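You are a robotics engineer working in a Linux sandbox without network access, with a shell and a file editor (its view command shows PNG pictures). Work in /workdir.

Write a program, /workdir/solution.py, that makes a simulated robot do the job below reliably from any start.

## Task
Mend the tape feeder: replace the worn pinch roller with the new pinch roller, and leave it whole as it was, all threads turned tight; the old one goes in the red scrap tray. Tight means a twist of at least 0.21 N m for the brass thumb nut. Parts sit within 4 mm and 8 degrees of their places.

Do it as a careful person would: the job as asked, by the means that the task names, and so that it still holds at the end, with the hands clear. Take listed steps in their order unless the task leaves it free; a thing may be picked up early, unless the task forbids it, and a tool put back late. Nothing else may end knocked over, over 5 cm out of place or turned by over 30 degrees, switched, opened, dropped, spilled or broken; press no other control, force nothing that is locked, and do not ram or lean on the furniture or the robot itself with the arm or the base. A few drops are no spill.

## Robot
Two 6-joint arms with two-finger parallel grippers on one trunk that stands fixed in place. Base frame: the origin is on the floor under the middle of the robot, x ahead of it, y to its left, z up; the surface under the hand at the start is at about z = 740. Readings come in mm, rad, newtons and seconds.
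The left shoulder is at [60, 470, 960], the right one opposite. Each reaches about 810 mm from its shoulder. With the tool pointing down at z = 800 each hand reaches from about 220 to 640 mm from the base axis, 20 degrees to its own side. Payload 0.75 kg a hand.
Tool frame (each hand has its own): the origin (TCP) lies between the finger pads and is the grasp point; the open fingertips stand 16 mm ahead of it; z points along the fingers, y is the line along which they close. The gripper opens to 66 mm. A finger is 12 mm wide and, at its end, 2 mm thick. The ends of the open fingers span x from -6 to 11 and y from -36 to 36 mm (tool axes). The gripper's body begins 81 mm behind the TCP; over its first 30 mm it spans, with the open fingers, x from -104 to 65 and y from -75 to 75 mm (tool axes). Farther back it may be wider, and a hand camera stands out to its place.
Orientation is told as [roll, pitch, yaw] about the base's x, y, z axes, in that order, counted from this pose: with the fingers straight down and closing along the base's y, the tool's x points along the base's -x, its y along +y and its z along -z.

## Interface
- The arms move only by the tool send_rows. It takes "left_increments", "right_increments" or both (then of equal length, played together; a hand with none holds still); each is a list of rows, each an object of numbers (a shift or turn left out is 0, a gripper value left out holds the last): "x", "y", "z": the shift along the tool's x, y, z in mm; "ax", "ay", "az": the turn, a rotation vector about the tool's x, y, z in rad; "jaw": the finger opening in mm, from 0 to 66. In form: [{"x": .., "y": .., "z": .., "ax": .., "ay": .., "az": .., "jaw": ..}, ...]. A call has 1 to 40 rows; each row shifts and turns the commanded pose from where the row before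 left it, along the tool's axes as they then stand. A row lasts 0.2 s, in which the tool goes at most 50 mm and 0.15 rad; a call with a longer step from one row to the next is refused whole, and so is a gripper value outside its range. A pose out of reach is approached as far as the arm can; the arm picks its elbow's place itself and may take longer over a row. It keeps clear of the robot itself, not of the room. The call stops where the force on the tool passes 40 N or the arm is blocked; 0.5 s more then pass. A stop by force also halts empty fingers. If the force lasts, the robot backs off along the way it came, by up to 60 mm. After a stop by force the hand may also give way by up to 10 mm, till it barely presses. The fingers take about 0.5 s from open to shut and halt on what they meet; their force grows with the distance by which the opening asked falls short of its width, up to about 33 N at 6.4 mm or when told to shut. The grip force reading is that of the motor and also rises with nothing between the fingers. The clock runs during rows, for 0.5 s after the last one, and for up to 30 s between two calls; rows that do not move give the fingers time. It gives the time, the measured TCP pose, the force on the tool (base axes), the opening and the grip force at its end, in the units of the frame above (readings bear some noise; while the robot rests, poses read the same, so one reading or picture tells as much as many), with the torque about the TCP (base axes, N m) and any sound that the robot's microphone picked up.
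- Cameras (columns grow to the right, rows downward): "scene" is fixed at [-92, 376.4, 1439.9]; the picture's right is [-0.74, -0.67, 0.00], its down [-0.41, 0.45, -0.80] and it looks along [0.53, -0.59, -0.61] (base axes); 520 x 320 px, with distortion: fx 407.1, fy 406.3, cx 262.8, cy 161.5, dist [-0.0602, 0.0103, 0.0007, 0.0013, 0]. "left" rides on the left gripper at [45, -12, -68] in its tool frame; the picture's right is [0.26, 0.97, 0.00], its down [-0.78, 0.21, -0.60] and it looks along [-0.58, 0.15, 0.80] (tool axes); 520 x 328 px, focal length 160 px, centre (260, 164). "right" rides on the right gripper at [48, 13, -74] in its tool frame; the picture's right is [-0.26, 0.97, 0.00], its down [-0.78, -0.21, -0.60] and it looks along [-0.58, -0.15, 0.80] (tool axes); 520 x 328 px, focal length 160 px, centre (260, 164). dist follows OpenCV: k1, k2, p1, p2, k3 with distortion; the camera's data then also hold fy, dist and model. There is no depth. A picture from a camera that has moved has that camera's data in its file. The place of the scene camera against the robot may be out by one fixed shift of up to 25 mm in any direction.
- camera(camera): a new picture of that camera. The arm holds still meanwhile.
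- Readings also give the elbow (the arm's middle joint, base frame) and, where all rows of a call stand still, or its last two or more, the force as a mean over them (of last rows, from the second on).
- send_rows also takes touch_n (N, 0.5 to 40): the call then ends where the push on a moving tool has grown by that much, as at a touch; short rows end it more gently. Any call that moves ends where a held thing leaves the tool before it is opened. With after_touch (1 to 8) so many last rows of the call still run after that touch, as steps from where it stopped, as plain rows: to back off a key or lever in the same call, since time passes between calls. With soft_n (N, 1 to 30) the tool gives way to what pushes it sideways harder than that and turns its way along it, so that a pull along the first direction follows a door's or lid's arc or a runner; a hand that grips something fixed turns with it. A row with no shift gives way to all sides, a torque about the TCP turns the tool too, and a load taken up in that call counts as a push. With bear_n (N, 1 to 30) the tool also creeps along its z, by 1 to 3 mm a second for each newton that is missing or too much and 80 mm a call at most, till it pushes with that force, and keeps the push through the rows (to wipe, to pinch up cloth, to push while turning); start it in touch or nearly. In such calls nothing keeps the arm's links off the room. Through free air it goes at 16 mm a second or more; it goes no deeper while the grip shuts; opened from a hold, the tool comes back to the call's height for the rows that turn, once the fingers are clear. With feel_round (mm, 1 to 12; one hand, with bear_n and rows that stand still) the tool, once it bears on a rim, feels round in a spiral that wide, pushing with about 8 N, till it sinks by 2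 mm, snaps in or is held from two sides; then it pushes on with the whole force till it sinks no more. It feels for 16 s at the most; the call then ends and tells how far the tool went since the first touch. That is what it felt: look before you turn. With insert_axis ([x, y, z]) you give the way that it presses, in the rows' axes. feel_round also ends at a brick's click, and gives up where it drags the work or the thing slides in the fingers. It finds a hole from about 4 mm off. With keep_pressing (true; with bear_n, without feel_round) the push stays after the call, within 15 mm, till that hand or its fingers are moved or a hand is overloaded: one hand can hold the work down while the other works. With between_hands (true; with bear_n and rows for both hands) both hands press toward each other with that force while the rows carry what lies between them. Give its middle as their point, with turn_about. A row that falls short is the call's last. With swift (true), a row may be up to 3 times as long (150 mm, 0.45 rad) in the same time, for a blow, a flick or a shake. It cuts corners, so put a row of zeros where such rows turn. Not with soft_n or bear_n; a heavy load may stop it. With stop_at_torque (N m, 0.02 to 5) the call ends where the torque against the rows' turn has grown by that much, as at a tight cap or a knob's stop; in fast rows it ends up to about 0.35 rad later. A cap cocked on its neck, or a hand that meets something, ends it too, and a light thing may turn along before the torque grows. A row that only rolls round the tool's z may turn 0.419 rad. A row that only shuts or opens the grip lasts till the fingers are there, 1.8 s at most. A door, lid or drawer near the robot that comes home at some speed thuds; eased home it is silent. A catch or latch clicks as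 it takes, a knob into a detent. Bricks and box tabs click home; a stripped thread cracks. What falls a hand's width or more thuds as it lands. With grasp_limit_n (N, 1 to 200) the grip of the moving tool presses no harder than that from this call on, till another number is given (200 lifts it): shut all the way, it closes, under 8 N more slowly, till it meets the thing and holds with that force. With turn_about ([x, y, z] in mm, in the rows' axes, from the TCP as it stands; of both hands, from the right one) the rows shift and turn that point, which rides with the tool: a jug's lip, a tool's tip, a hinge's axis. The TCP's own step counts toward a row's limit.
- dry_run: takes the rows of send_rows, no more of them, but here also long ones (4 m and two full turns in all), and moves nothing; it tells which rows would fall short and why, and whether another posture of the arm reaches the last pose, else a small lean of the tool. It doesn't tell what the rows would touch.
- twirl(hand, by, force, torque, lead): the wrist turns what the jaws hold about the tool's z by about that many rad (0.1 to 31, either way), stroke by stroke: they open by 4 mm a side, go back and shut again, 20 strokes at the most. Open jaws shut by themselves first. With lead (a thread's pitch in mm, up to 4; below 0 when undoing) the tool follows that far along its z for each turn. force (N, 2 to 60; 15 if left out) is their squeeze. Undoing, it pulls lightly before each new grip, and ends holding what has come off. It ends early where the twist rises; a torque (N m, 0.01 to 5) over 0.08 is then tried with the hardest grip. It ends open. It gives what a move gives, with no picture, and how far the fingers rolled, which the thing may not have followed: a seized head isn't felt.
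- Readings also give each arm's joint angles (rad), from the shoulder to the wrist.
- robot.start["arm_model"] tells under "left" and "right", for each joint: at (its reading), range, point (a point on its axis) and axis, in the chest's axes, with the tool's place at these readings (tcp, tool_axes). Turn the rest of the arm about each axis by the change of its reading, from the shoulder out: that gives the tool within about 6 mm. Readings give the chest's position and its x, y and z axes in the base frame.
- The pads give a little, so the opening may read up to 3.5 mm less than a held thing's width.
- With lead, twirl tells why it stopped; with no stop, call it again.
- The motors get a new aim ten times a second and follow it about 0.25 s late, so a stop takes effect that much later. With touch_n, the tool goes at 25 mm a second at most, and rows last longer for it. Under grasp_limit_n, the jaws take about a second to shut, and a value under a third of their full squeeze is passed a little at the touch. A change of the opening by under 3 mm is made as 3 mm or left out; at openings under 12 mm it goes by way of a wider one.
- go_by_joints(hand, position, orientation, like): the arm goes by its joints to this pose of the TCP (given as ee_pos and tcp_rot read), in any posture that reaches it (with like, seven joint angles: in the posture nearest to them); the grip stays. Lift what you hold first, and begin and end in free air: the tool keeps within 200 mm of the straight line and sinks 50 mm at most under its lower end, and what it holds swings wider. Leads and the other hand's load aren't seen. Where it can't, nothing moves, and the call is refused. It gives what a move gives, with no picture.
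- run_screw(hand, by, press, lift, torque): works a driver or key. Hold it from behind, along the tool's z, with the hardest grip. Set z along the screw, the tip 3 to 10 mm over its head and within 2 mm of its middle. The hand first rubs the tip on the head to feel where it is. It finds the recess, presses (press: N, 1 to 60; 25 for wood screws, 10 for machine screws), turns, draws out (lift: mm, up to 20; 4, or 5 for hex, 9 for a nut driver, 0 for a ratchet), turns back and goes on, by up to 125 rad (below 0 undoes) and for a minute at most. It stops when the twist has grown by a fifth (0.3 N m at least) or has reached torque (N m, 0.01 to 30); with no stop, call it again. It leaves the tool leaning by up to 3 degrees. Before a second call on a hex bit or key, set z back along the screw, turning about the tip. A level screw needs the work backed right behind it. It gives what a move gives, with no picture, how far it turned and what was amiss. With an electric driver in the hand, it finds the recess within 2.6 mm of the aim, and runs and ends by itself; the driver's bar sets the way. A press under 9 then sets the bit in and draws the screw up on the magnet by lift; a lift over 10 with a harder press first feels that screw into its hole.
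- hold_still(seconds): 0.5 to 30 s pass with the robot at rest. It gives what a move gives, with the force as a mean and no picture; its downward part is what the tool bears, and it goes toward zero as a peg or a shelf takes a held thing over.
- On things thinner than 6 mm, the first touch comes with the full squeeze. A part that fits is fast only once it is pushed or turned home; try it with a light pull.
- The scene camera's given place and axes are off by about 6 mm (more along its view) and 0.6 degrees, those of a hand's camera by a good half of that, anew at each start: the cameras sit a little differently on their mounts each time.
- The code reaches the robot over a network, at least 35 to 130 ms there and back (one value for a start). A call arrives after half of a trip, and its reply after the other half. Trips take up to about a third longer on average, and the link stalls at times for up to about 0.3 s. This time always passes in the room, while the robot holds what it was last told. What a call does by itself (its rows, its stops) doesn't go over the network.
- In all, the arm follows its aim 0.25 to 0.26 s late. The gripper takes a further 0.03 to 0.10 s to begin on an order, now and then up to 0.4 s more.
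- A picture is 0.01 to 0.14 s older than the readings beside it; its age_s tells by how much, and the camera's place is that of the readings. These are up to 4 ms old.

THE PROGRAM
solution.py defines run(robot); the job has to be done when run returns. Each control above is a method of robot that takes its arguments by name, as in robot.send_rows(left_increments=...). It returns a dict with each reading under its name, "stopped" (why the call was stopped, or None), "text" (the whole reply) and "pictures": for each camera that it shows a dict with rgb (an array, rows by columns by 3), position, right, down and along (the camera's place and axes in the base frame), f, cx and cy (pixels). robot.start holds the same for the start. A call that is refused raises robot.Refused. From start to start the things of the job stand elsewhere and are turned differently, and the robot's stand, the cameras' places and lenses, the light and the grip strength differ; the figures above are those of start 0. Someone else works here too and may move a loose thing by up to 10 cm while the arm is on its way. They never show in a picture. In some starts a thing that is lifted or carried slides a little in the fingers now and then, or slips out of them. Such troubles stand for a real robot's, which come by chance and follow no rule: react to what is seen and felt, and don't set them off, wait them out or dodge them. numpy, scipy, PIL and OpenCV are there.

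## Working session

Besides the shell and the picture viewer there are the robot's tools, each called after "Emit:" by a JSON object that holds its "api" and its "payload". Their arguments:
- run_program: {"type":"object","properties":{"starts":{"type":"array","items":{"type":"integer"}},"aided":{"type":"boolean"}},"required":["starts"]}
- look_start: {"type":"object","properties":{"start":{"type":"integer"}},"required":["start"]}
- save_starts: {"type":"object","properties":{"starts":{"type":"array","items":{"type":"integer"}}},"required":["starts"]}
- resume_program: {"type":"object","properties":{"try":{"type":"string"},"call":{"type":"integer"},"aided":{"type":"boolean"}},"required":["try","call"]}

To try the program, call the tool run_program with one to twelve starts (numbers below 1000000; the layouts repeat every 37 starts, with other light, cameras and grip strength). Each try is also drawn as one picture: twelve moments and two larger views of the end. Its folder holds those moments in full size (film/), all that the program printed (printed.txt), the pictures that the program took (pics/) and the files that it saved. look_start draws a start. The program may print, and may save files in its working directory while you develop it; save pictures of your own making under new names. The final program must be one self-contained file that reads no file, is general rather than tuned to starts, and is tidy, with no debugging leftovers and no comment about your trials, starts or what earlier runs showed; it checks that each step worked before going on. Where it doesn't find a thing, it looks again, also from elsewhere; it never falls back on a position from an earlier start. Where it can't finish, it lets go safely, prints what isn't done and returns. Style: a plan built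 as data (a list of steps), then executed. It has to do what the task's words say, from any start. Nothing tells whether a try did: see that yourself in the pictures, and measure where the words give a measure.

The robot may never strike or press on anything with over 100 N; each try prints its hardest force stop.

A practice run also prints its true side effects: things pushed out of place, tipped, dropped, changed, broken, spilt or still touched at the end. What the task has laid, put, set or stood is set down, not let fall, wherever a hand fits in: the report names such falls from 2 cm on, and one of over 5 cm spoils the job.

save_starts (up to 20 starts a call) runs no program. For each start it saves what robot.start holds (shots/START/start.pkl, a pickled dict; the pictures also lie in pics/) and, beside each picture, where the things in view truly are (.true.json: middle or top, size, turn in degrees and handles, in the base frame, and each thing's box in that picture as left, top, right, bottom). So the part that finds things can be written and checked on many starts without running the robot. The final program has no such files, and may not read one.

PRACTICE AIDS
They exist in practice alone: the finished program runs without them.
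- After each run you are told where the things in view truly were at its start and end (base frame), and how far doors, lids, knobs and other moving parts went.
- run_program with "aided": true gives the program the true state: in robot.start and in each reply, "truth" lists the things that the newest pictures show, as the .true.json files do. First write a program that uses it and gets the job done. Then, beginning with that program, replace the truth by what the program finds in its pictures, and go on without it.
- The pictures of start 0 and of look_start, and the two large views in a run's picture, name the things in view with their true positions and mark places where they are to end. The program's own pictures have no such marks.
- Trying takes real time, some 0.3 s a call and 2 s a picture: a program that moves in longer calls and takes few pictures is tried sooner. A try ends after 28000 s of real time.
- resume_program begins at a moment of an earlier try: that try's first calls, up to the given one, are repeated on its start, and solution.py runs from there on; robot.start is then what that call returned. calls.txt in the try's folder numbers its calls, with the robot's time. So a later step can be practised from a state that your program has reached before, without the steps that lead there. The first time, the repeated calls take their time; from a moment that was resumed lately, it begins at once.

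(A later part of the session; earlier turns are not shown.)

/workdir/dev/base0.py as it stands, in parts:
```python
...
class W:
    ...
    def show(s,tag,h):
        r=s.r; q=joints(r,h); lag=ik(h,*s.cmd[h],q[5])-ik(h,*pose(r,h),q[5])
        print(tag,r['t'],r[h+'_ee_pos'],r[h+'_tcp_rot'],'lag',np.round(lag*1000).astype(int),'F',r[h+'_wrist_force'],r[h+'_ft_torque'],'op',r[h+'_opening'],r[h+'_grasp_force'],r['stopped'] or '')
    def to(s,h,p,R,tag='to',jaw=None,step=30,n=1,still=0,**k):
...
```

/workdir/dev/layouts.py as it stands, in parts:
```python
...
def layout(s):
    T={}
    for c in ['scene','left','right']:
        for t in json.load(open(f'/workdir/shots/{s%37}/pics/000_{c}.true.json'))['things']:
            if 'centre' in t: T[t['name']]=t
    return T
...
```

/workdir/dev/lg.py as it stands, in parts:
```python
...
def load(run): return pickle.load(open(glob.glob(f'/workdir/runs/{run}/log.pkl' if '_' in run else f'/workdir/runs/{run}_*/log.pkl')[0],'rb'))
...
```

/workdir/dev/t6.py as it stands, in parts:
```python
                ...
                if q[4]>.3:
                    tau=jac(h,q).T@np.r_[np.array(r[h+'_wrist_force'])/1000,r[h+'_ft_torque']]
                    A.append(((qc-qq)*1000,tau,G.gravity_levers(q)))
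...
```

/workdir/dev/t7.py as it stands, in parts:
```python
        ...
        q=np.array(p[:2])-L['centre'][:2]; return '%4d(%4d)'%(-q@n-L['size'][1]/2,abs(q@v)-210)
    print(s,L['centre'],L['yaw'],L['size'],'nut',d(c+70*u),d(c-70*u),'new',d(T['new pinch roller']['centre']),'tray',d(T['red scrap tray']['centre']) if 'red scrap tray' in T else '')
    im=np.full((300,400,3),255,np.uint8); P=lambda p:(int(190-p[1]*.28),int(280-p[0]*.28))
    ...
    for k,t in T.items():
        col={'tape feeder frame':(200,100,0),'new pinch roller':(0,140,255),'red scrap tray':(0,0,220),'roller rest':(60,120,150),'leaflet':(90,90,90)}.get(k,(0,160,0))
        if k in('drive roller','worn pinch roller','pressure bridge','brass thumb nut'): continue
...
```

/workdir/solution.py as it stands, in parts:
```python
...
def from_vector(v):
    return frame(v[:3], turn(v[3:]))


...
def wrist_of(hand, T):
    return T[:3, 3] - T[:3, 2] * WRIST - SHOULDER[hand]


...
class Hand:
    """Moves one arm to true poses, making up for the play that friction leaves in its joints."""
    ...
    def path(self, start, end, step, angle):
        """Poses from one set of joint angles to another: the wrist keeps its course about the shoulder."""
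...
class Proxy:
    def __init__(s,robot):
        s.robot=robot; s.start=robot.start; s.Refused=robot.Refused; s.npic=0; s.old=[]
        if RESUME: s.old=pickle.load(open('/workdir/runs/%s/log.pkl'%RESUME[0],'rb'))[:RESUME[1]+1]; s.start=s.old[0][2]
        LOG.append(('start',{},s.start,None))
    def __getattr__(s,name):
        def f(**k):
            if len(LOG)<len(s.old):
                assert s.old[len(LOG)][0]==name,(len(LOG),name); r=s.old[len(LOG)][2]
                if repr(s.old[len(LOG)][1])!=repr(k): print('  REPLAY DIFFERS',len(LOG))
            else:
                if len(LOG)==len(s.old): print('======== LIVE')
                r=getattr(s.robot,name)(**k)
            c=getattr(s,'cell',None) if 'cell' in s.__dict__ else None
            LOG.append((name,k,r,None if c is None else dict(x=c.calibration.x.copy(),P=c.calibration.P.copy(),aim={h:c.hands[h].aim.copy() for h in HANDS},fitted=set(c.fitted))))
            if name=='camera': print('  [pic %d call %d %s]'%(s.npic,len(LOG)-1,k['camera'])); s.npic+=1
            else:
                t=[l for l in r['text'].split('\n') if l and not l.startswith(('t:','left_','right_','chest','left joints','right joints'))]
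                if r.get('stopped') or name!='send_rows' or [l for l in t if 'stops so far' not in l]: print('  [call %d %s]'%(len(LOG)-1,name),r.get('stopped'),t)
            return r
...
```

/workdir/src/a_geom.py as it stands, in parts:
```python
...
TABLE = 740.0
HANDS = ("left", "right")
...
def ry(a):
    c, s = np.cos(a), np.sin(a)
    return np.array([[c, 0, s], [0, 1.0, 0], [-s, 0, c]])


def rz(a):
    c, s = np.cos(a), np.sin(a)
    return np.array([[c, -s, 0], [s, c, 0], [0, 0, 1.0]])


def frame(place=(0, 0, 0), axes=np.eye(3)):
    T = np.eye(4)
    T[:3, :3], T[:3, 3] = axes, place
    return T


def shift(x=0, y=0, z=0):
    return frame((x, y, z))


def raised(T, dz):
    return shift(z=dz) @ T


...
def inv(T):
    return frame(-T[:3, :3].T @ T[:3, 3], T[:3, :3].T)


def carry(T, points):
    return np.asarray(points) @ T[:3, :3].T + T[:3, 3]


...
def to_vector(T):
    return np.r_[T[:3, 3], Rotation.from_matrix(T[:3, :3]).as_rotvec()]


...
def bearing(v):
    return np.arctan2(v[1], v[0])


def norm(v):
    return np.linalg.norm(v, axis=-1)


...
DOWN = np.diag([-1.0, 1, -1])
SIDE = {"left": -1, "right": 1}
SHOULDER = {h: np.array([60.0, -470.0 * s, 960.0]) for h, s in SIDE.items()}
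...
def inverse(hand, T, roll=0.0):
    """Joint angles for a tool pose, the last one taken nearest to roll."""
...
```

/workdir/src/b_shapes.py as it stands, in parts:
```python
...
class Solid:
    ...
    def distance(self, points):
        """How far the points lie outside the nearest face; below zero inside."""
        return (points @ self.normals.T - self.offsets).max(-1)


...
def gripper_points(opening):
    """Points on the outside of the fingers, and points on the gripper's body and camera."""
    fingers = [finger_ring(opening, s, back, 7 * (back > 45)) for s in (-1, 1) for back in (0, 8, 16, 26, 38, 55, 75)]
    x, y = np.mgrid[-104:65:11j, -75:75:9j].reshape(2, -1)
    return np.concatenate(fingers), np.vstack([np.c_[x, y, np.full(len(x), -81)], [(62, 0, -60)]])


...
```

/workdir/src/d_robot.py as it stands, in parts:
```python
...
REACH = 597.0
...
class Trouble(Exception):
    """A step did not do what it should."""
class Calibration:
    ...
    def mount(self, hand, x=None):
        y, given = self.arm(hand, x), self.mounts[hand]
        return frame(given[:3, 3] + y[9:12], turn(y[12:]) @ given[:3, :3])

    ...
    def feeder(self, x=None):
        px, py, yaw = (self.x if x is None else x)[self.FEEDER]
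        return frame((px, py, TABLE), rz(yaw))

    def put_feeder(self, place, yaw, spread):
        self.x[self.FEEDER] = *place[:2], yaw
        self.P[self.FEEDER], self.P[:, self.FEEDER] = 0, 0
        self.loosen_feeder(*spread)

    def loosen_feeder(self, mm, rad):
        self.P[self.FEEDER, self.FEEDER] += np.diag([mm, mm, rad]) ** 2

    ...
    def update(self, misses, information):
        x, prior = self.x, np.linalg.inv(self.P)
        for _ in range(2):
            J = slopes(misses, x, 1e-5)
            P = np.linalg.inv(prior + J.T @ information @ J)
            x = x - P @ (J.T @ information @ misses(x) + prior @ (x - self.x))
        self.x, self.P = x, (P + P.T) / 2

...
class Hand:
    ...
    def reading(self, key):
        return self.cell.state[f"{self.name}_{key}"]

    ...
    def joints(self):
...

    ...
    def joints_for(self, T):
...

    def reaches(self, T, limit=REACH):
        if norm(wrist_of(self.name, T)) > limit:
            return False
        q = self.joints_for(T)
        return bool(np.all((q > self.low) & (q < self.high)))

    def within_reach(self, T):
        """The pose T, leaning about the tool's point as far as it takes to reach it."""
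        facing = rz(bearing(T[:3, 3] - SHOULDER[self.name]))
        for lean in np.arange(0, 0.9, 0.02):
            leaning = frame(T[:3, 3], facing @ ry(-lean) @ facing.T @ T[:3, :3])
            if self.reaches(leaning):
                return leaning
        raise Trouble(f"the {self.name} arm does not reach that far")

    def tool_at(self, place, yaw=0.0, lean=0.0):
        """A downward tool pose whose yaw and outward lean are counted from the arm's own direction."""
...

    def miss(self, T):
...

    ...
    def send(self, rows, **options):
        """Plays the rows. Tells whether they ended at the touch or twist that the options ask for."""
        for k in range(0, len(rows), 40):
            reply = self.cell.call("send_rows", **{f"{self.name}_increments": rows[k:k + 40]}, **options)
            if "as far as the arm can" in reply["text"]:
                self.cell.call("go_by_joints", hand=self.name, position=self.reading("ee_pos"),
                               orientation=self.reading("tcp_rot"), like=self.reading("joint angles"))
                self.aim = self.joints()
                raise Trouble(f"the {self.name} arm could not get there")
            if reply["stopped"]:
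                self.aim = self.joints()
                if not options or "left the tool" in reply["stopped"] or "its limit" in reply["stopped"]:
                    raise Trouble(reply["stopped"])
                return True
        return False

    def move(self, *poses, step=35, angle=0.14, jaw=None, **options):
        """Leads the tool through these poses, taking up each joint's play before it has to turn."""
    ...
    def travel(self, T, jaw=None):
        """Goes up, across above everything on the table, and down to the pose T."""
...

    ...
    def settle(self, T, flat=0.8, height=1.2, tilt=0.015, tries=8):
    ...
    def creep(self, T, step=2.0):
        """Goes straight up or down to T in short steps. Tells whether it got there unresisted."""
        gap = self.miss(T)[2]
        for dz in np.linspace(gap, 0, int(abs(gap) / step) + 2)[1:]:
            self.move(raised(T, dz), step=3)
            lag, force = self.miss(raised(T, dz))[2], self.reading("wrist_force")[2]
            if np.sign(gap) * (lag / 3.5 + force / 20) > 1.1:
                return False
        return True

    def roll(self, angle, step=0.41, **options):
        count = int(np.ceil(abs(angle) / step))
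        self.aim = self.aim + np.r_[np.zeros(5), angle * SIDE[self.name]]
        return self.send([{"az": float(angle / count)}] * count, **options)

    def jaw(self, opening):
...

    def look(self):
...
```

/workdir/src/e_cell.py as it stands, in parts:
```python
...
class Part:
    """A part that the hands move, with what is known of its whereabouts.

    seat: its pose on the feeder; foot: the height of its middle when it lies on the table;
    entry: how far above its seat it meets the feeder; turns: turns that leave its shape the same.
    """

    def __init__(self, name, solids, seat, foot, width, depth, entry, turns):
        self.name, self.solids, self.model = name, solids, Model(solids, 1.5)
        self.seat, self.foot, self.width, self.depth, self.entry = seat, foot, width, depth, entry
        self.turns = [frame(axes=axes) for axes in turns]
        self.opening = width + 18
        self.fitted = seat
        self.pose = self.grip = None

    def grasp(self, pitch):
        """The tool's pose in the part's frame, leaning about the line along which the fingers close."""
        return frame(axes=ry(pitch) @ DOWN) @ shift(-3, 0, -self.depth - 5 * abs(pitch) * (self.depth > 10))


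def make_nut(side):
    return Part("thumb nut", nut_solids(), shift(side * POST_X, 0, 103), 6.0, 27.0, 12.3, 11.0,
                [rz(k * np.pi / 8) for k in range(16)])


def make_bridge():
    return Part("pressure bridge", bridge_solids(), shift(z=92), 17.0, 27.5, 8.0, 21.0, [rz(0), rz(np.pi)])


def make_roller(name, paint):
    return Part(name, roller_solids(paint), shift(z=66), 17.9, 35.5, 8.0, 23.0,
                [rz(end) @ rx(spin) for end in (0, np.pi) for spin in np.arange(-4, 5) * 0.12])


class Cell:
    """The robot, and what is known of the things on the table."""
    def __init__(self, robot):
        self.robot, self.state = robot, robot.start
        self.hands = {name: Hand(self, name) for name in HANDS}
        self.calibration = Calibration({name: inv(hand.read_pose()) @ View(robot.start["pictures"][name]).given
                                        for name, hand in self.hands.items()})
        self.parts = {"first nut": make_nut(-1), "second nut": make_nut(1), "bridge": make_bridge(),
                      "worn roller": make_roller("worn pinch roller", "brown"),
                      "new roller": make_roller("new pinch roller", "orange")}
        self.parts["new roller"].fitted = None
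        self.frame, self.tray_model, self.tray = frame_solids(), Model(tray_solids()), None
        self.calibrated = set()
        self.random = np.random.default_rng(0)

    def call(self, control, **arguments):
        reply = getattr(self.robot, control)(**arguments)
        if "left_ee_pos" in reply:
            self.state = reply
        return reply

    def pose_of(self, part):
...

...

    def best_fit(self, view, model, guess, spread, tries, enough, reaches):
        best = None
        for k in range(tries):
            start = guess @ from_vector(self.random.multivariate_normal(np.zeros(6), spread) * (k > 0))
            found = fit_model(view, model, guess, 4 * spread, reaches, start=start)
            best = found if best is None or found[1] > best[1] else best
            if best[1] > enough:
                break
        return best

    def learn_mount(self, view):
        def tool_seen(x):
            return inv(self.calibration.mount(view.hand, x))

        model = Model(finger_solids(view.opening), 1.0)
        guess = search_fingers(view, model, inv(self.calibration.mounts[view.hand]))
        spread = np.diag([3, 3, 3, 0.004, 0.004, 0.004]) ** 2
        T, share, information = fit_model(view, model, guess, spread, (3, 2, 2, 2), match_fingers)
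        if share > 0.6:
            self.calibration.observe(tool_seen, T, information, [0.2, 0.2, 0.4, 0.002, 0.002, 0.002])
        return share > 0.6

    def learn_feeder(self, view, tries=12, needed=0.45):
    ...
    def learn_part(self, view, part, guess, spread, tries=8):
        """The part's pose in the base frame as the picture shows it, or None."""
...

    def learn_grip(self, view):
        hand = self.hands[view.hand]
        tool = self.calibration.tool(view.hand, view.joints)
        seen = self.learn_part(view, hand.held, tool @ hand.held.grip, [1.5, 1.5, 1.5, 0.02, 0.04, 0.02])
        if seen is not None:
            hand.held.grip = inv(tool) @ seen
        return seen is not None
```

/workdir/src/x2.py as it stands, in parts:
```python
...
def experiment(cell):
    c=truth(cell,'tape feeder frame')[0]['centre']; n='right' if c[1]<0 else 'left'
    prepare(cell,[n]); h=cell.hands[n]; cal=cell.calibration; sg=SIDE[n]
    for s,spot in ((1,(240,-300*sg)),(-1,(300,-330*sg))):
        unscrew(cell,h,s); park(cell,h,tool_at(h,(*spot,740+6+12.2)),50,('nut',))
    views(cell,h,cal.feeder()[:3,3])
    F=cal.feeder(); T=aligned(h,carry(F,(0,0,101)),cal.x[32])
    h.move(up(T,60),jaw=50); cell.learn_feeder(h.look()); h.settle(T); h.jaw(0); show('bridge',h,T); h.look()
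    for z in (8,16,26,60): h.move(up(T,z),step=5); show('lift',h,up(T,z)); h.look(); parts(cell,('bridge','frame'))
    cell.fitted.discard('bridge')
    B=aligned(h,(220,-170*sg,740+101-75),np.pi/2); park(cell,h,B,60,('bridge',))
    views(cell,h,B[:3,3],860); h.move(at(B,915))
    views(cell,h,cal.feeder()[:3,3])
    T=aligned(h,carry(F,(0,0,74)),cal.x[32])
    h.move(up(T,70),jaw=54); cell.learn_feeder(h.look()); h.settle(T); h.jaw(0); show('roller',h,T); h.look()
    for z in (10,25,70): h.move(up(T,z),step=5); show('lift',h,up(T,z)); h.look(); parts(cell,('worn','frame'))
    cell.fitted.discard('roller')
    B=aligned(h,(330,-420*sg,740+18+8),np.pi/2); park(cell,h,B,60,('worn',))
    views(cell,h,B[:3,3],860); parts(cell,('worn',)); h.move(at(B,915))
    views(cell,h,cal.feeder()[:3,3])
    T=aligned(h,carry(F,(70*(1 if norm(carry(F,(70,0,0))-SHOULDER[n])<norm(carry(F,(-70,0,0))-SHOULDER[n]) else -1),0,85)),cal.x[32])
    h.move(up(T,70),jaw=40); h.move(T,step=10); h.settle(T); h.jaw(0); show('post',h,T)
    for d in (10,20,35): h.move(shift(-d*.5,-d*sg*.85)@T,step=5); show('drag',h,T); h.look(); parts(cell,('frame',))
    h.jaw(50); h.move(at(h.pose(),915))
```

View /workdir/v/a.png

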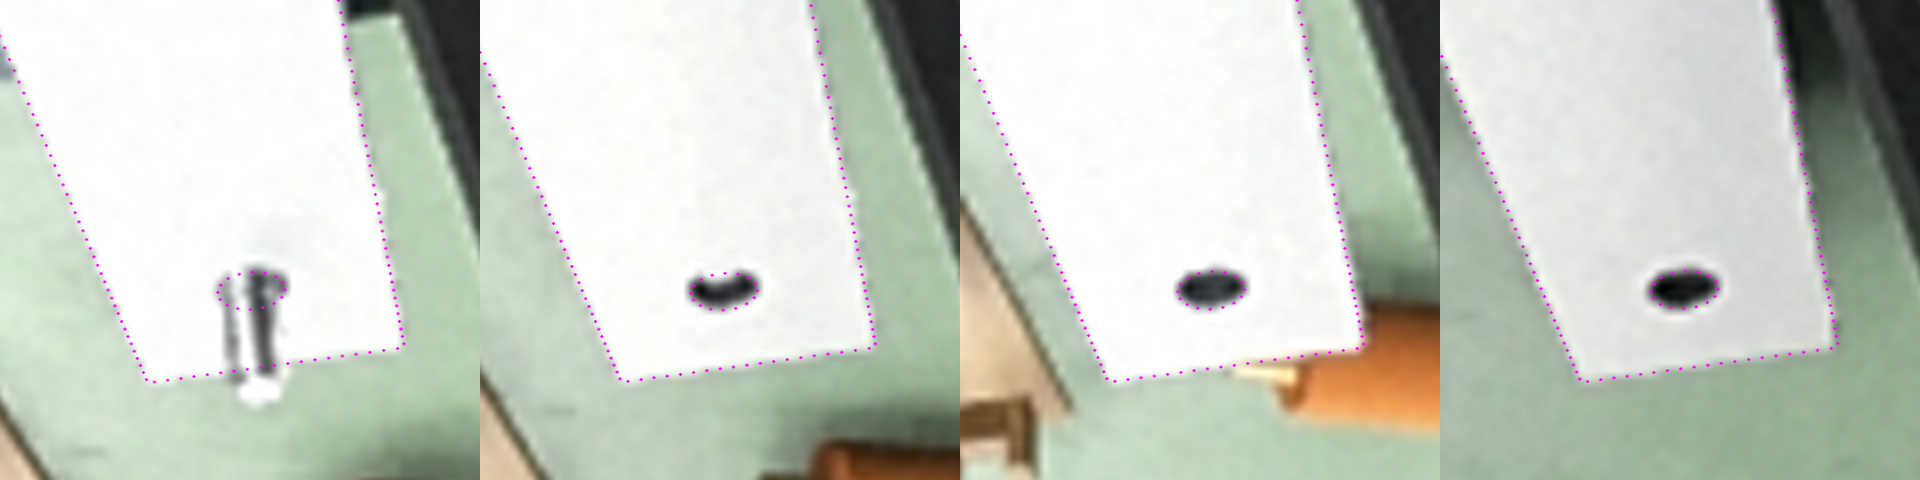

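```bash
cd /workdir/src && python3 - <<'E'
s=open('e_cell.py').read()
s=s.replace('''    entry: how far above its seat it meets the feeder; turns: turns that leave its shape the same.
    """

    def __init__(self, name, solids, seat, foot, width, depth, entry, turns):''','''    entry: how far above its seat it meets the feeder; hold: where its middle lies in the tool's
    frame when it is gripped; turns: turns that leave its shape the same.
    """

    def __init__(self, name, solids, seat, foot, width, entry, hold, turns):''')
s=s.replace("self.seat, self.foot, self.width, self.depth, self.entry = seat, foot, width, depth, entry","self.seat, self.foot, self.width, self.entry, self.hold = seat, foot, width, entry, hold")
s=s.replace('''        return frame(axes=ry(pitch) @ DOWN) @ shift(-3, 0, -self.depth - 5 * abs(pitch) * (self.depth > 10))
''','''        along, depth = self.hold
        return frame((along, 0, 0), ry(pitch) @ DOWN) @ shift(-6 * min(abs(pitch), 0.4), 0, -depth - 4 * abs(pitch))
''')
s=s.replace("6.0, 27.0, 12.3, 11.0,","6.0, 27.0, 11.0, (0, 12.3),")
s=s.replace("17.0, 27.5, 8.0, 21.0,","17.0, 27.5, 21.0, (-20, 8.0),")
s=s.replace("17.9, 35.5, 8.0, 23.0,","17.9, 35.5, 23.0, (3, 8.0),")
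open('e_cell.py','w').write(s)
s=open('d_robot.py').read()
s=s.replace('''    def roll(self, angle, step=0.41, **options):''','''    def roll(self, angle, step=0.41, jaw=None, **options):''')
s=s.replace('''        return self.send([{"az": float(angle / count)}] * count, **options)''','''        first = [] if jaw is None else [{"jaw": float(jaw)}]
        return self.send(first + [{"az": float(angle / count)} for _ in range(count)], **options)''')
open('d_robot.py','w').write(s)
E
cat > g_ways.py <<'E'
# ---------------------------------------------------------------- planning

PITCHES = np.arange(-5, 6) * 0.12
REGRIP_COST = 1.2


def clearance(points, groups):
    """The least distance from these points to any solid of these groups."""
    return min(solid.distance(local).min() for solids, T in groups
               for local in [carry(inv(T), points)] for solid in solids)


def easiest(hand, part, poses, obstacles, rise):
    """The cost and pose of the best of these tool poses: upright, within reach and with room around it."""
    fingers, body = gripper_points(part.opening)
    leans = [3 * np.arccos(min(1, -T[2, 2])) ** 2 for T in poses]
    best = np.inf, None
    for k in np.argsort(leans):
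        T = poses[k]
        if leans[k] >= best[0]:
            break
        if hand.reaches(T) and hand.reaches(raised(T, rise)):
            cost, tips = leans[k] + 0.02 * inverse(hand.name, T)[5] ** 2, carry(T, fingers)
            if cost < best[0] and tips[:, 2].min() > T[2, 3] * 0 + TABLE - 1:
                room = min(clearance(tips, obstacles) + 4, clearance(carry(T, body), obstacles) / 2)
                cost += np.inf if room <= 0 else 4 / min(room, 12) - 1 / 3
                best = (cost, T) if cost < best[0] else best
    return best


def rise_from(part, pose):
    """How far the part has to go straight up to be free of the feeder."""
    return part.entry + 5 if pose[2, 3] > TABLE + 55 else 5


def grips_at(cell, part, pose, keys=None):
    """For each hand and pitch, the cost and tool pose of the best grip on the part in this pose."""
    obstacles = cell.obstacles(but=part)
    keys = keys or [(name, pitch) for name in HANDS for pitch in PITCHES]
    found = {(name, pitch): easiest(cell.hands[name], part, [pose @ S @ part.grasp(pitch) for S in part.turns],
                                    obstacles, rise_from(part, pose)) for name, pitch in keys}
    return {key: grip for key, grip in found.items() if grip[1] is not None}


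def best_leg(start, end):
    return min(((start[key][0] + end[key][0], key) for key in start if key in end), default=(np.inf, None))


def plan_way(cell, part, goals):
    """The hand and grip that take the part to one of the goals, or else to a place on the way there.

    Goals are pairs of a cost and a pose. Gives the hand, its pose, and the goals of this leg.
    """
    start = grips_at(cell, part, cell.pose_of(part))
    if not start:
        raise Trouble(f"no hand can get at the {part.name}")
    best, ends = (np.inf, None, None), {}
    for extra, pose in goals:
        if extra + min(cost for cost, _ in start.values()) >= best[0]:
            break
        end = {key: (cost + extra, T) for key, (cost, T) in grips_at(cell, part, pose).items()}
        ends = {key: min(ends.get(key, (np.inf,)), end.get(key, (np.inf,)), key=lambda e: e[0]) for key in {*ends, *end}}
        best = min(best, (*best_leg(start, end), goals), key=lambda way: way[0])
    if best[0] > REGRIP_COST and ends:
        hands = [min(grips, key=lambda key: grips[key][0])[0] for grips in (start, ends)]
        for extra, pose in table_goals(cell, part, hands)[:60]:
            if REGRIP_COST + extra < best[0]:
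                between = grips_at(cell, part, pose)
                cost, key = best_leg(start, between)
                cost += REGRIP_COST + extra + best_leg(between, ends)[0]
                best = min(best, (cost, key, [(0, pose)]), key=lambda way: way[0])
    if best[1] is None:
        raise Trouble(f"there is no way to move the {part.name}")
    return cell.hands[best[1][0]], start[best[1]][1], best[2]


def plan_put(cell, hand, goals):
    """The pose in which the hand had best set down what it holds."""
    part, best = hand.held, (np.inf, None)
    obstacles = cell.obstacles(but=part)
    for extra, pose in goals:
        if extra >= best[0]:
            break
        cost, T = easiest(hand, part, [pose @ S @ inv(part.grip) for S in part.turns], obstacles, rise_from(part, pose))
        best = min(best, (cost + extra, T), key=lambda way: way[0])
    if best[1] is None:
        raise Trouble(f"the {part.name} cannot be put in its place as it is held")
    return best[1] @ part.grip


def table_goals(cell, part, hands, keep_middle_free=False):
    """Bare places on the table for the part, the handiest for these hands first."""
    places = np.mgrid[250:600:15, -600:600:15].reshape(2, -1).T.astype(float)
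    spans = {name: norm(places - SHOULDER[name][:2]) for name in HANDS}
    costs = 0.002 * norm(places - cell.calibration.feeder()[:2, 3])
    costs += sum(3 * (np.maximum(spans[name] - 570, 0) / 190) ** 2 for name in hands)
    costs += keep_middle_free * 0.5 * (np.maximum(*spans.values()) < 720)
    reach = np.abs(np.vstack([solid.corners for solid in part.solids])[:, 0]).max() - part.width / 2
    goals = []
    for heading in np.arange(6 if reach > 1 else 1) * np.pi / 6:
        spine = np.linspace(-reach, reach, 7)[:, None] * (np.cos(heading), np.sin(heading))
        room = cell.ground.room(places[:, None] + spine, but=part).min(1) - part.width / 2
        for k in np.flatnonzero(room > 22):
            cost = costs[k] + 25 / min(room[k], 70) - 25 / 70
            goals.append((cost, frame((*places[k], TABLE + part.foot), rz(heading))))
    goals.sort(key=lambda goal: goal[0])
    return [(cost - goals[0][0], pose) for cost, pose in goals[:400]]


def tray_goals(cell, part):
    return [(abs(y) / 100 + abs(yaw), cell.tray @ frame((0, y, 4 + part.foot), rz(yaw)))
            for y, yaw in ((0, 0), (-10, 0), (10, 0), (0, -0.25), (0, 0.25))]


E
sed -i 's/T\[2, 3\] \* 0 + TABLE - 1/TABLE - 3/' g_ways.py
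cat > h_steps.py <<'E'
# ---------------------------------------------------------------- handling

def levelled(T):
    return frame(T[:3, 3], rz(bearing(T[:3, 0])))


def watch_feeder(cell, view):
    cell.calibration.loosen_feeder(1.0, 0.01)
    return cell.learn_feeder(view)


def check_part(cell, hand, part, spread):
    """Looks at the part again from where the hand is."""
    view = hand.look()
    if part.fitted is not None:
        if not watch_feeder(cell, view):
            raise Trouble("the feeder is not where it was")
        return
    seen = cell.learn_part(view, part, part.pose, [spread, spread, 1.5, 0.01, 0.01, spread / 50])
    if seen is None:
        raise Trouble(f"the {part.name} is not where it was")
    part.pose = levelled(seen)


def check_hold(hand):
    if abs(hand.reading("opening") - hand.held.width) > 4:
        raise Trouble(f"the {hand.held.name} is not in the fingers")


def take_hold(cell, hand, part):
    """Shuts the fingers, and notes that they have the part."""
    grip = inv(hand.pose()) @ cell.pose_of(part)
    hand.jaw(0)
    if abs(hand.reading("opening") - part.width) > 4:
        raise Trouble(f"the fingers missed the {part.name}")
    grip[1, 3] = 0
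    return grip


def lift_out(cell, hand, part, grip):
    pose = cell.pose_of(part)
    if not hand.creep(raised(hand.pose(), rise_from(part, pose)), 4.0):
        raise Trouble(f"the {part.name} does not come free")
    hand.held, part.grip, part.pose, part.fitted = part, grip, None, None
    check_hold(hand)
    cell.learn_grip(hand.look())


def pick(cell, hand, part, T):
    grasp = inv(cell.pose_of(part)) @ T
    hand.travel(hand.within_reach(raised(T, 60)), jaw=part.opening)
    check_part(cell, hand, part, 5)
    hand.move(hand.within_reach(raised(cell.pose_of(part) @ grasp, 28)))
    check_part(cell, hand, part, 2)
    T = cell.pose_of(part) @ grasp
    hand.settle(raised(T, 5), flat=1.5, height=2)
    hand.settle(T, flat=1.2)
    lift_out(cell, hand, part, take_hold(cell, hand, part))


def let_go(cell, hand):
    part = hand.held
    hand.jaw(part.opening)
    hand.held = part.grip = None
    hand.move(*[hand.within_reach(raised(hand.pose(), dz)) for dz in (15, 35)], step=10)


def set_down(cell, hand, goals):
    part = hand.held
    goal = plan_put(cell, hand, goals)
    hand.travel(hand.within_reach(raised(goal, 45) @ inv(part.grip)))
    check_hold(hand)
    cell.learn_grip(hand.look())
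    T = goal @ inv(part.grip)
    hand.move(hand.within_reach(raised(T, 20)), raised(T, 6), step=12)
    hand.creep(raised(T, -8))
    part.pose = levelled(hand.pose() @ part.grip)
    let_go(cell, hand)
    check_part(cell, hand, part, 3)


def insert(cell, hand, depth):
    """Lowers the held part onto the feeder, till it lies so far above its seat."""
    part = hand.held
    seat = inv(cell.calibration.feeder()) @ plan_put(cell, hand, [(0, cell.calibration.feeder() @ part.seat)])

    def above(height, dx=0.0, dy=0.0):
        return cell.calibration.feeder() @ shift(dx, dy, height) @ seat @ inv(part.grip)

    def look_again():
        check_hold(hand)
        view = hand.look()
        cell.learn_grip(view)
        if not watch_feeder(cell, view):
            raise Trouble("the feeder is not where it was")

    hand.travel(hand.within_reach(above(part.entry + 35)))
    look_again()
    for dx, dy in ((0, 0), (0, 0), (1, 0), (-1, 0), (0, 1), (0, -1)):
        hand.settle(hand.within_reach(above(part.entry + 7)), flat=1.0, height=2)
        look_again()
        hand.settle(above(part.entry + 2.5, dx, dy), flat=0.35, height=1.2, tilt=0.008)
        hand.creep(above(depth - 3, dx, dy))
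        if hand.miss(above(depth))[2] < 2:
            part.fitted = raised(part.seat, depth)
            return let_go(cell, hand)
        hand.move(raised(hand.pose(), 4), step=4)
    raise Trouble(f"the {part.name} does not go into its place")


class Strokes:
    """Turns a nut by rolling the wrist or, where the tool has to lean far, by swinging it about the stud."""

    def __init__(self, cell, nut):
        self.cell, self.nut = cell, nut
        self.hand = min(cell.hands.values(), key=lambda hand: norm(cell.pose_of(nut)[:3, 3] - SHOULDER[hand.name]))
        self.offset, top = 0.0, nut.seat[2, 3] + nut.entry + 3 - nut.fitted[2, 3]
        for self.lean in (0, 0.03, 0.06):
            if self.hand.reaches(raised(self.pose(0), top)):
                self.offset = -SIDE[self.hand.name] * self.hand.joints_for(self.pose(0))[5]
                self.sweep = 2.87
                return
        for self.lean in (0.36, 0.48, 0.6):
            for self.sweep in (1.0, 0.9, 0.8, 0.7, 0.6):
                if all(self.hand.reaches(raised(self.pose(a), dz)) for a in (-self.sweep, self.sweep) for dz in (0, top)):
                    return
        raise Trouble("a thumb nut is out of reach")

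    def pose(self, roll):
        """The tool's pose on the nut; a growing roll tightens."""
        middle = self.cell.pose_of(self.nut)[:3, 3]
        if self.lean < 0.1:
            return self.hand.tool_at(middle, -roll - self.offset, self.lean) @ shift(z=-self.nut.hold[1])
        return frame(middle, rz(bearing(middle - SHOULDER[self.hand.name]) - roll)) @ self.nut.grasp(-self.lean)

    def turn(self, start, end, jaw, **options):
        if self.lean < 0.1:
            return self.hand.roll(end - start, jaw=jaw, **options)
        self.hand.jaw(jaw)
        return self.hand.move(*map(self.pose, np.linspace(start, end, int(abs(end - start) / 0.13) + 2)[1:]), **options)

    def approach(self, roll):
        hand = self.hand
        hand.travel(hand.within_reach(raised(self.pose(0), 50)), jaw=self.nut.opening)
        check_part(self.cell, hand, self.nut, 2)
        hand.move(hand.within_reach(raised(self.pose(roll), 20)), angle=0.14)
        watch_feeder(self.cell, hand.look())


THREAD_TURNS = 6.0


def unscrew(cell, nut):
    strokes = Strokes(cell, nut)
    hand, sweep = strokes.hand, strokes.sweep
    strokes.approach(sweep)
    turns = 0
    while True:
        hand.settle(strokes.pose(sweep), height=1.5)
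        strokes.turn(sweep, -sweep, jaw=0)
        if abs(hand.reading("opening") - nut.width) > 4:
            raise Trouble("the fingers missed a thumb nut")
        turns += sweep / np.pi
        nut.fitted = raised(nut.seat, min(turns, THREAD_TURNS))
        if turns > THREAD_TURNS + 0.3:
            break
        strokes.turn(-sweep, sweep, jaw=40)
    grip = inv(hand.pose()) @ cell.pose_of(nut)
    lift_out(cell, hand, nut, grip)
    return hand


def bring(cell, part, goals, finish):
    """Takes the part to one of the goals, with a change of grip or hand on the table where that is needed."""
    for _ in range(3):
        hand, T, leg = plan_way(cell, part, goals)
        make_way(cell, hand)
        pick(cell, hand, part, T)
        if leg is goals:
            return finish(hand)
        set_down(cell, hand, leg)
    raise Trouble(f"the {part.name} cannot be brought to its place")


def rest_pose(hand):
    return hand.tool_at(np.array([300, -420 * SIDE[hand.name], TABLE + 320]))


def make_way(cell, working=None):
    for hand in cell.hands.values():
        if hand is not working and norm(hand.miss(rest_pose(hand))[:3]) > 40:
            hand.travel(rest_pose(hand))


def calibrate(cell, hand):
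    """Looks at the feeder in several postures, to learn where the hand and its camera truly are."""
    make_way(cell, hand)
    way = (cell.calibration.feeder()[:3, 3] - SHOULDER[hand.name])[:2]
    for back, height, lean, yaw in ((90, 220, -0.1, 0), (20, 175, 0, 0), (20, 175, 0, 1.4), (20, 175, 0, -1.4), (60, 160, 0.4, 0)):
        place = SHOULDER[hand.name][:2] + way * min(1 - back / norm(way), 560 / norm(way))
        hand.move(hand.within_reach(hand.tool_at(np.r_[place, TABLE + height], yaw, lean)))
        view = hand.look()
        cell.learn_mount(view)
        cell.learn_feeder(view)
    cell.calibrated.add(hand.name)


E
cat > z_dev.py <<'E'
# ---- dev
import pickle, time, functools
RESUME=None; LOG=[]; OUT=open('out.txt','w'); VERB=True
_print=print
def print(*a): _print(*a,file=OUT,flush=True)
np.set_printoptions(suppress=True,linewidth=250,precision=2)
def snapshot(c):
    return dict(x=c.calibration.x.copy(),P=c.calibration.P.copy(),aim={n:h.aim.copy() for n,h in c.hands.items()},play={n:h.play.copy() for n,h in c.hands.items()},
        held={n:[k for k,p in c.parts.items() if p is h.held] for n,h in c.hands.items()},parts={k:(p.fitted,p.pose,None if p.grip is None else p.grip.copy()) for k,p in c.parts.items()},tray=c.tray,calibrated=set(c.calibrated))
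def restore(c,s):
    c.calibration.x,c.calibration.P=s['x'].copy(),s['P'].copy(); c.tray=s['tray']; c.calibrated=set(s['calibrated'])
    for k,p in c.parts.items(): p.fitted,p.pose,p.grip=s['parts'][k]
    for n,h in c.hands.items(): h.aim=s['aim'][n].copy(); h.play=s['play'][n].copy(); h.held=c.parts[s['held'][n][0]] if s['held'][n] else None
MARKS={}
class Proxy:
    def __init__(s,robot):
        s.robot=robot; s.start=robot.start; s.Refused=robot.Refused; s.npic=0; s.cell=None
        if RESUME:
            old,marks=pickle.load(open('/workdir/runs/%s/log.pkl'%RESUME[0],'rb')); n,s.snap=marks[RESUME[1]]
            LOG.extend(old[:n+1]); s.start=old[0][2]; s.npic=sum(e[0]=='camera' for e in LOG); MARKS.update({k:v for k,v in marks.items() if v[0]<=n})
        else: LOG.append(('start',{},s.start,None))
    def __getattr__(s,name):
        def f(**k):
            snap=snapshot(s.cell) if s.cell else None
            r=getattr(s.robot,name)(**k); LOG.append((name,k,r,snap))
            if name=='camera': print('  [pic %d call %d %s]'%(s.npic,len(LOG)-1,k['camera'])); s.npic+=1
            else:
                t=[l for l in r['text'].split('\n') if l and not l.startswith(('t:','left_','right_','chest','left joints','right joints')) and 'stops so far' not in l]
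                if r.get('stopped') or name!='send_rows' or t: print('  [call %d %s]'%(len(LOG)-1,name),r.get('stopped'),t)
            return r
        return f
def mark(cell,name): MARKS[name]=(len(LOG)-1,snapshot(cell)); print('==== MARK',name,'call',len(LOG)-1,'t',cell.state['t'])
def show(tag,h,T=None):
    m=h.miss(T) if T is not None else np.zeros(6); F=inv(h.cell.calibration.feeder())@h.pose()
    print(tag,h.name[0],'t',h.cell.state['t'],'inF',F[:3,3].round(1),'miss',m[:3].round(1),np.degrees(m[3:]).round(1),'lag',((h.aim-h.joints())*1000).round().astype(int),'q6 %.2f'%h.joints()[5],'F',h.reading('wrist_force'),h.reading('ft_torque'),'jaw',h.reading('opening'),h.reading('grasp_force'))
def truth(name):
    for e in LOG[::-1]:
        t=[t for t in e[2].get('truth') or [] if t['name']==name and 'centre' in t]
        if t: return t
    return []
def tpose(t,z=None): return frame([*t['centre'][:2],t['centre'][2] if z is None else z],rz(np.radians(t['yaw'])))
def parts(keys=('nut','bridge','pinch')):
    tr=LOG[-1][2].get('truth')
    if not tr: return
    f=truth('tape feeder frame')[0]; F=tpose(f,TABLE)
    print('     truth',f['centre'],f['yaw'],[(t['name'][:9],(carry(inv(F),t['centre'])).round(1).tolist(),t['yaw'],t['tilt']) for t in tr if 'centre' in t and any(k in t['name'] for k in keys)])
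def wrapm(cls,name,after):
    f=getattr(cls,name)
    def g(self,*a,**k):
        r=f(self,*a,**k); after(self,r,*a,**k); return r
    setattr(cls,name,g)
def _bf(self,r,view,model,guess,spread,*a,**k):
    v=to_vector(inv(guess)@r[0]); print('     fit',len(model.solids),'share %.2f'%r[1],v[:3].round(1),np.degrees(v[3:]).round(1))
wrapm(Cell,'best_fit',_bf)
wrapm(Cell,'learn_mount',lambda s,r,v: print('     mount',r,s.calibration.mount(v.hand)[:3,3].round(1)))
wrapm(Cell,'learn_grip',lambda s,r,v: print('     grip',r,s.hands[v.hand].held.grip[:3,3].round(1),'z axis',s.hands[v.hand].held.grip[:3,2].round(3)))
wrapm(Hand,'look',lambda s,r: parts())
wrapm(Hand,'settle',lambda s,r,T,**k: show('  settle',s,T))
wrapm(Hand,'creep',lambda s,r,T,*a,**k: show('  creep %s'%r,s,T))
wrapm(Hand,'travel',lambda s,r,T,**k: show('  travel',s,T))
wrapm(Hand,'roll',lambda s,r,a,*b,**k: show('  roll %.2f %s'%(a,r),s))
wrapm(Hand,'move',lambda s,r,*T,**k: k.get('step')==3 and show('      step',s,T[-1]))
class TruthGround:
    def __init__(s,cell): s.cell=cell
    def room(s,xy,but=None):
        P=np.concatenate([xy,np.zeros(xy.shape[:-1]+(1,))],-1); d=xy[...,0]-215
        for name,extra in (('tape feeder frame',10),('red scrap tray',5),('roller rest',0),('leaflet',60)):
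            for t in truth(name)[:1]:
                q=abs(carry(inv(tpose(t,0)),P))[...,:2]-np.array(t['size'][:2])/2; d=np.minimum(d,norm(np.maximum(q,0))-extra)
        for p in s.cell.parts.values():
            if p.pose is not None and p is not but:
                q=abs(carry(inv(p.pose),P))[...,:2]-abs(np.vstack([x.corners for x in p.solids])).max(0)[:2]; d=np.minimum(d,norm(np.maximum(q,0))-10)
        return d
def run(robot):
    p=Proxy(robot); cell=Cell(p); p.cell=cell
    if RESUME:
        restore(cell,p.snap); cell.state=[e[2] for e in LOG if 'left_ee_pos' in e[2]][-1]; print('resumed',cell.state['t'],robot.start.get('t'))
    try: experiment(cell)
    except Exception:
        import traceback; print(traceback.format_exc()); _print(traceback.format_exc()[-600:])
    finally: pickle.dump((LOG,MARKS),open('log.pkl','wb'))
def steps(cell,plan):
    names=[n for n,_ in plan]
    for n,f in plan[names.index(RESUME[1]) if RESUME else 0:]: mark(cell,n); f()
E
cat > x4.py <<'E'
def experiment(cell):
    cal=cell.calibration; P=cell.parts; cell.ground=TruthGround(cell)
    def begin():
        f=truth('tape feeder frame')[0]; cal.put_feeder(f['centre'],np.radians(f['yaw']),(2,.02))
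        cell.tray=tpose(truth('red scrap tray')[0],TABLE); P['new roller'].pose=tpose(truth('new pinch roller')[0])
        make_way(cell)
        for h in cell.hands.values(): calibrate(cell,h)
    def nut_off(k):
        make_way(cell,Strokes(cell,P[k]).hand); h=unscrew(cell,P[k]); set_down(cell,h,table_goals(cell,P[k],[h.name],True))
    def bridge_off():
        n=min(HANDS,key=lambda n:norm(cal.feeder()[:3,3]-SHOULDER[n])); g=table_goals(cell,P['bridge'],[n],True); bring(cell,P['bridge'],g,lambda h:set_down(cell,h,g))
    def scrap():
        g=tray_goals(cell,P['worn roller']); bring(cell,P['worn roller'],g,lambda h:set_down(cell,h,g))
    def fit(k,depth=0):
        bring(cell,P[k],[(0,cal.feeder()@P[k].seat)],lambda h:insert(cell,h,depth))
        h=min(cell.hands.values(),key=lambda h:h.pose()[2,3]); v=h.look(); watch_feeder(cell,v); s=cell.learn_part(v,P[k],cell.pose_of(P[k]),[1,1,2,.02,.02,.02]); print('seen',None if s is None else (inv(cal.feeder())@s)[:3,3])
    def screw(k,test):
        nut=P[k]; S=Strokes(cell,nut); h=S.hand; S.approach(-S.sweep); turns=0
        for i in range(9):
            h.settle(raised(S.pose(-S.sweep),-.5),height=1.2); v=h.look(); s=cell.learn_part(v,nut,cell.pose_of(nut),[1,1,2,.02,.02,.02]); print('seen',None if s is None else (inv(cal.feeder())@s)[:3,3])
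            q=h.joints()[5]; hit=h.roll(2*S.sweep,step=.41 if turns<4.6 else .15,jaw=0,stop_at_torque=.12); turns+=abs(h.joints()[5]-q)/2/np.pi; print('turns',turns)
            nut.fitted=raised(nut.seat,max(0,6-turns))
            if hit: break
            S.turn(S.sweep,-S.sweep,jaw=40)
        h.jaw(40); h.roll(-h.joints()[5]*SIDE[h.name]); h.settle(S.pose(0)); h.look(); h.jaw(0)
        for i in range(30):
            h.roll(.03)
            if abs(h.reading('ft_torque')[2])>test: break
        h.look(); h.jaw(44); h.move(raised(h.pose(),40)); h.look()
    steps(cell,[('begin',begin),('nut1 off',lambda:nut_off('first nut')),('nut2 off',lambda:nut_off('second nut')),('bridge off',bridge_off),('scrap',scrap),
        ('roller in',lambda:fit('new roller')),('bridge on',lambda:fit('bridge')),('nut1 on',lambda:fit('first nut',6)),('nut1 screw',lambda:screw('first nut',.33)),
        ('nut2 on',lambda:fit('second nut',6)),('nut2 screw',lambda:screw('second nut',.8)),('end',lambda:make_way(cell))])
E
./mk x4.py
```

```text
(no output)
```

```bash
cd /workdir/dev && cat > mock.py <<'E'
import sys,os,glob,pickle,types,time,numpy as np
sys.path.insert(0,'/workdir/dev'); from layouts import layout
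os.makedirs('/tmp/mock',exist_ok=True); os.chdir('/tmp/mock')
src=open('/workdir/solution.py').read(); exec(src)
class Mock:
    class Refused(Exception): pass
    def __init__(s,n):
        s.start=pickle.load(open(f'/workdir/shots/{n}/start.pkl','rb')); s.start['truth']=list(layout(n).values())
        if 'red scrap tray' not in layout(n): s.start['truth'].append(dict(name='red scrap tray',centre=[475,-280,760],size=[180,130,40],yaw=90,tilt=0))
        s.st={k:v for k,v in s.start.items() if k not in('pictures','truth')}; s.T={}; s.rows=0; s.bad=[]; s.calls=0
        for h in HANDS: s.T[h]=frame(s.st[h+'_ee_pos'],Rotation.from_euler('xyz',s.st[h+'_tcp_rot']).as_matrix()@DOWN)
    def send_rows(s,**k):
        h='left' if 'left_increments' in k else 'right'; st=s.st=dict(s.st); s.calls+=1; stop=None
        for r in k[h+'_increments']:
            v=np.array([r.get(a,0) for a in('x','y','z','ax','ay','az')],float); assert norm(v[:3])<=50 and (norm(v[3:])<=.15 or (norm(v[:5])==0 and abs(v[5])<=.419)),v
            s.T[h]=s.T[h]@from_vector(v); s.rows+=1; q=inverse(h,s.T[h],st[h+'_joint angles'][6]); st[h+'_joint angles']=list(np.insert(q,2,0))
            R=np.array(s.start['arm_model'][h]['range'])[[0,1,3,4,5,6]]
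            if norm(wrist_of(h,s.T[h]))>604 or np.any(q<R[:,0]) or np.any(q>R[:,1]): s.bad.append((h,list(MARKS)[-1],q.round(2),round(norm(wrist_of(h,s.T[h])))))
            if 'jaw' in r: st[h+'_opening']=r['jaw'] if r['jaw'] else (35.5 if s.last>50 else 27); s.last=r['jaw'] or s.last
        st[h+'_ee_pos']=list(s.T[h][:3,3]); st[h+'_tcp_rot']=list(Rotation.from_matrix(s.T[h][:3,:3]@DOWN).as_euler('xyz')); st['t']=round(s.rows*.2+s.calls*.6); st['stopped']=stop; st['text']=''
        return st
Hand.PLAY=Hand.PLAY*0
Hand.look=lambda s:types.SimpleNamespace(hand=s.name)
Cell.learn_mount=Cell.learn_feeder=Cell.learn_grip=lambda s,v,*a,**k:True
Cell.learn_part=lambda s,v,p,g,*a,**k:g
_creep=Hand.creep
def creep(s,T,step=2.0):
    if s.miss(T)[2]>0: T=raised(T,8 if T[2,3]<TABLE+50 else 3)
    return _creep(s,T,step)
Hand.creep=creep
_pw=plan_way
def plan_way(cell,part,goals):
    t=time.time(); h,T,leg=_pw(cell,part,goals); NOTES.append('%s:%s%d%s'%(part.name[:4],h.name[0],np.degrees(np.arccos(min(1,-T[2,2]))),'' if leg is goals else '>via(%d,%d)'%tuple(leg[0][1][:2,3]))+(' %.0fs'%(time.time()-t) if time.time()-t>2 else '')); return h,T,leg
_S=Strokes.__init__
def S(s,*a):
    _S(s,*a)
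    if s.lean and list(MARKS)[-1].endswith('off'): NOTES.append('nut lean %.2f sweep %.1f'%(s.lean,s.sweep))
Strokes.__init__=S
for n in eval(sys.argv[1]):
    LOG.clear(); MARKS.clear(); NOTES=[]; m=Mock(n); run(m); _print(n,'t',m.st['t'],list(MARKS)[-1],list(dict.fromkeys(NOTES)),m.bad[:2],flush=True)
E
time python3 mock.py "[11,6]"
```

```text
11 t 617 end ['pres:r0', 'worn:r0', 'new :l0>via(340,30)', 'new :r0', 'thum:r0'] []
6 t 610 end ['pres:l0', 'worn:l0>via(310,-45)', 'worn:r0', 'new :l0', 'thum:l0'] []
real	0m10.027s
user	0m9.511s
sys	0m0.209s
```

```bash
cd /workdir/dev && (python3 mock.py "range(0,37,2)" > /tmp/m0.txt 2>&1 & python3 mock.py "range(1,37,2)" > /tmp/m1.txt 2>&1; wait); cat /tmp/m0.txt /tmp/m1.txt | grep -v "^ \|^$" | cut -c1-260
```

```text
0 t 605 end ['nut lean 0.03 sweep 2.9', 'pres:r0', 'worn:r0', 'new :l6', 'thum:r6', 'thum:r0'] []
2 t 607 end ['pres:l0', 'worn:r6', 'new :l0', 'thum:l0', 'thum:r0'] []
Traceback (most recent call last):
Trouble: the new pinch roller cannot be put in its place as it is held
4 t 278 roller in ['nut lean 0.06 sweep 2.9', 'pres:l0', 'worn:l0>via(310,15)', 'worn:r0', 'new :r24 4s'] []
6 t 610 end ['pres:l0', 'worn:l0>via(310,-45)', 'worn:r0', 'new :l0', 'thum:l0'] []
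8 t 713 end ['nut lean 0.36 sweep 0.8', 'pres:l0', 'worn:r15', 'new :l0', 'thum:l0', 'thum:r13'] []
10 t 678 end ['nut lean 0.36 sweep 0.9', 'pres:r0', 'worn:r0', 'new :r21', 'thum:r13', 'thum:r0'] []
12 t 601 end ['pres:l0', 'worn:r9', 'new :r15', 'thum:l0'] []
14 t 594 end ['pres:r0', 'worn:r0', 'new :l6', 'thum:r0'] []
16 t 609 end ['pres:r0', 'worn:r0', 'new :l0', 'thum:l0', 'thum:r0'] []
18 t 603 end ['pres:r0', 'worn:r0', 'new :r13', 'thum:l0', 'thum:r0'] []
20 t 589 end ['nut lean 0.06 sweep 2.9', 'pres:r0', 'worn:r0', 'new :r27', 'thum:r6', 'thum:r0'] []
22 t 607 end ['pres:l0', 'worn:r6', 'new :l13', 'thum:l0', 'thum:r0'] []
24 t 621 end ['pres:l0', 'worn:l0>via(340,30) 4s', 'worn:r0', 'new :l0', 'thum:l0'] []
26 t 622 end ['pres:r0', 'worn:r0', 'new :l15>via(325,60) 6s', 'new :r0', 'thum:r0'] []
28 t 607 end ['pres:r0', 'worn:r0', 'new :r30', 'thum:l0', 'thum:r0'] []
30 t 608 end ['nut lean 0.03 sweep 2.9', 'pres:l0', 'worn:r0', 'new :l0', 'thum:l6', 'thum:r0'] []
32 t 596 end ['pres:l0', 'worn:l20', 'new :l0', 'thum:l0'] []
34 t 608 end ['pres:r0', 'worn:r0', 'new :l0>via(325,0)', 'new :r0', 'thum:r0'] []
36 t 601 end ['pres:r0', 'worn:r0', 'new :l13', 'thum:r0'] []
1 t 619 end ['pres:r0', 'worn:r0', 'new :l13>via(310,60) 7s', 'new :r0', 'thum:r0'] []
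3 t 609 end ['pres:r0', 'worn:r0', 'new :l6', 'thum:l0', 'thum:r0'] []
5 t 598 end ['pres:l0', 'worn:r24', 'new :l0', 'thum:l0'] []
7 t 587 end ['pres:r0', 'worn:r0', 'new :r20', 'thum:r0'] []
9 t 603 end ['pres:r0', 'worn:r0', 'new :l9', 'thum:l0', 'thum:r0'] []
11 t 617 end ['pres:r0', 'worn:r0', 'new :l0>via(340,30)', 'new :r0', 'thum:r0'] []
13 t 716 end ['nut lean 0.36 sweep 1.0', 'pres:l0', 'worn:l0>via(325,-45) 2s', 'worn:r0', 'new :l0', 'thum:l0', 'thum:l6'] []
15 t 610 end ['pres:r0', 'worn:r0', 'new :l13', 'thum:l0', 'thum:r0'] []
17 t 593 end ['pres:l0', 'worn:r15', 'new :l0', 'thum:l0'] []
19 t 578 end ['pres:l0', 'worn:l9', 'new :l6', 'thum:l0'] []
21 t 607 end ['pres:l0', 'worn:r0', 'new :r15', 'thum:l0', 'thum:r0'] []
23 t 610 end ['pres:r0', 'worn:r0', 'new :l9>via(340,30) 5s', 'new :r0', 'thum:r0'] []
25 t 605 end ['nut lean 0.03 sweep 2.9', 'pres:l0', 'worn:r6', 'new :l0', 'thum:l0', 'thum:r6'] []
27 t 596 end ['nut lean 0.03 sweep 2.9', 'pres:l0', 'worn:r0', 'new :l0', 'thum:l0', 'thum:l6'] []
29 t 598 end ['pres:l0', 'worn:r9', 'new :l0', 'thum:l0'] []
31 t 625 end ['pres:r0', 'worn:r0', 'new :l13>via(340,30) 4s', 'new :r0', 'thum:r0'] []
33 t 601 end ['pres:r0', 'worn:r0', 'new :l20', 'thum:r0'] []
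35 t 618 end ['pres:r0', 'worn:r0', 'new :l0>via(325,45)', 'new :r0', 'thum:r0'] []
```

```bash
cd /workdir/src && python3 - <<'E'
s=open('h_steps.py').read()
s=s.replace('''    grip[1, 3] = 0
    return grip
''','''    grip[1, 3] = 0
    return max((grip @ S for S in part.turns), key=lambda G: G[1, 1])
''')
open('h_steps.py','w').write(s)
s=open('g_ways.py').read()
s=s.replace("def easiest(hand, part, poses, obstacles, rise):","def easiest(hand, part, poses, obstacles, rise, spare):")
s=s.replace("hand.reaches(T) and hand.reaches(raised(T, rise))","hand.reaches(T, spare) and hand.reaches(raised(T, rise), spare)")
s=s.replace("clearance(tips, obstacles) + 4, clearance(carry(T, body), obstacles) / 2)","clearance(tips, obstacles) + 4, clearance(carry(T, body), obstacles) / 2) - spare / 2")
s=s.replace("obstacles, rise_from(part, pose)) for name, pitch in keys}","obstacles, rise_from(part, pose), 2) for name, pitch in keys}")
s=s.replace("obstacles, rise_from(part, pose))\n","obstacles, rise_from(part, pose), -2)\n")
open('g_ways.py','w').write(s)
s=open('d_robot.py').read()
s=s.replace('''    def reaches(self, T, limit=REACH):
        if norm(wrist_of(self.name, T)) > limit:
            return False
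        q = self.joints_for(T)
        return bool(np.all((q > self.low) & (q < self.high)))
''','''    def reaches(self, T, spare=0):
        if norm(wrist_of(self.name, T)) > REACH - spare:
            return False
        q = self.joints_for(T)
        return bool(np.all((q > self.low + 0.005 * spare) & (q < self.high - 0.005 * spare)))
''')
s=s.replace("if self.reaches(leaning):","if self.reaches(leaning, -2):")
open('d_robot.py','w').write(s)
E
./mk x4.py; cd ../dev; python3 mock.py "[4,11,28]"
```

```text
4 t 619 end ['nut lean 0.06 sweep 2.9', 'pres:l0', 'worn:l0>via(295,45)', 'worn:r0', 'new :r28 5s', 'thum:l0', 'thum:l6'] []
11 t 619 end ['pres:r0', 'worn:r0', 'new :l0>via(340,30)', 'new :r0', 'thum:r0'] []
28 t 607 end ['pres:r0', 'worn:r0', 'new :r30', 'thum:l0', 'thum:r0'] []
```

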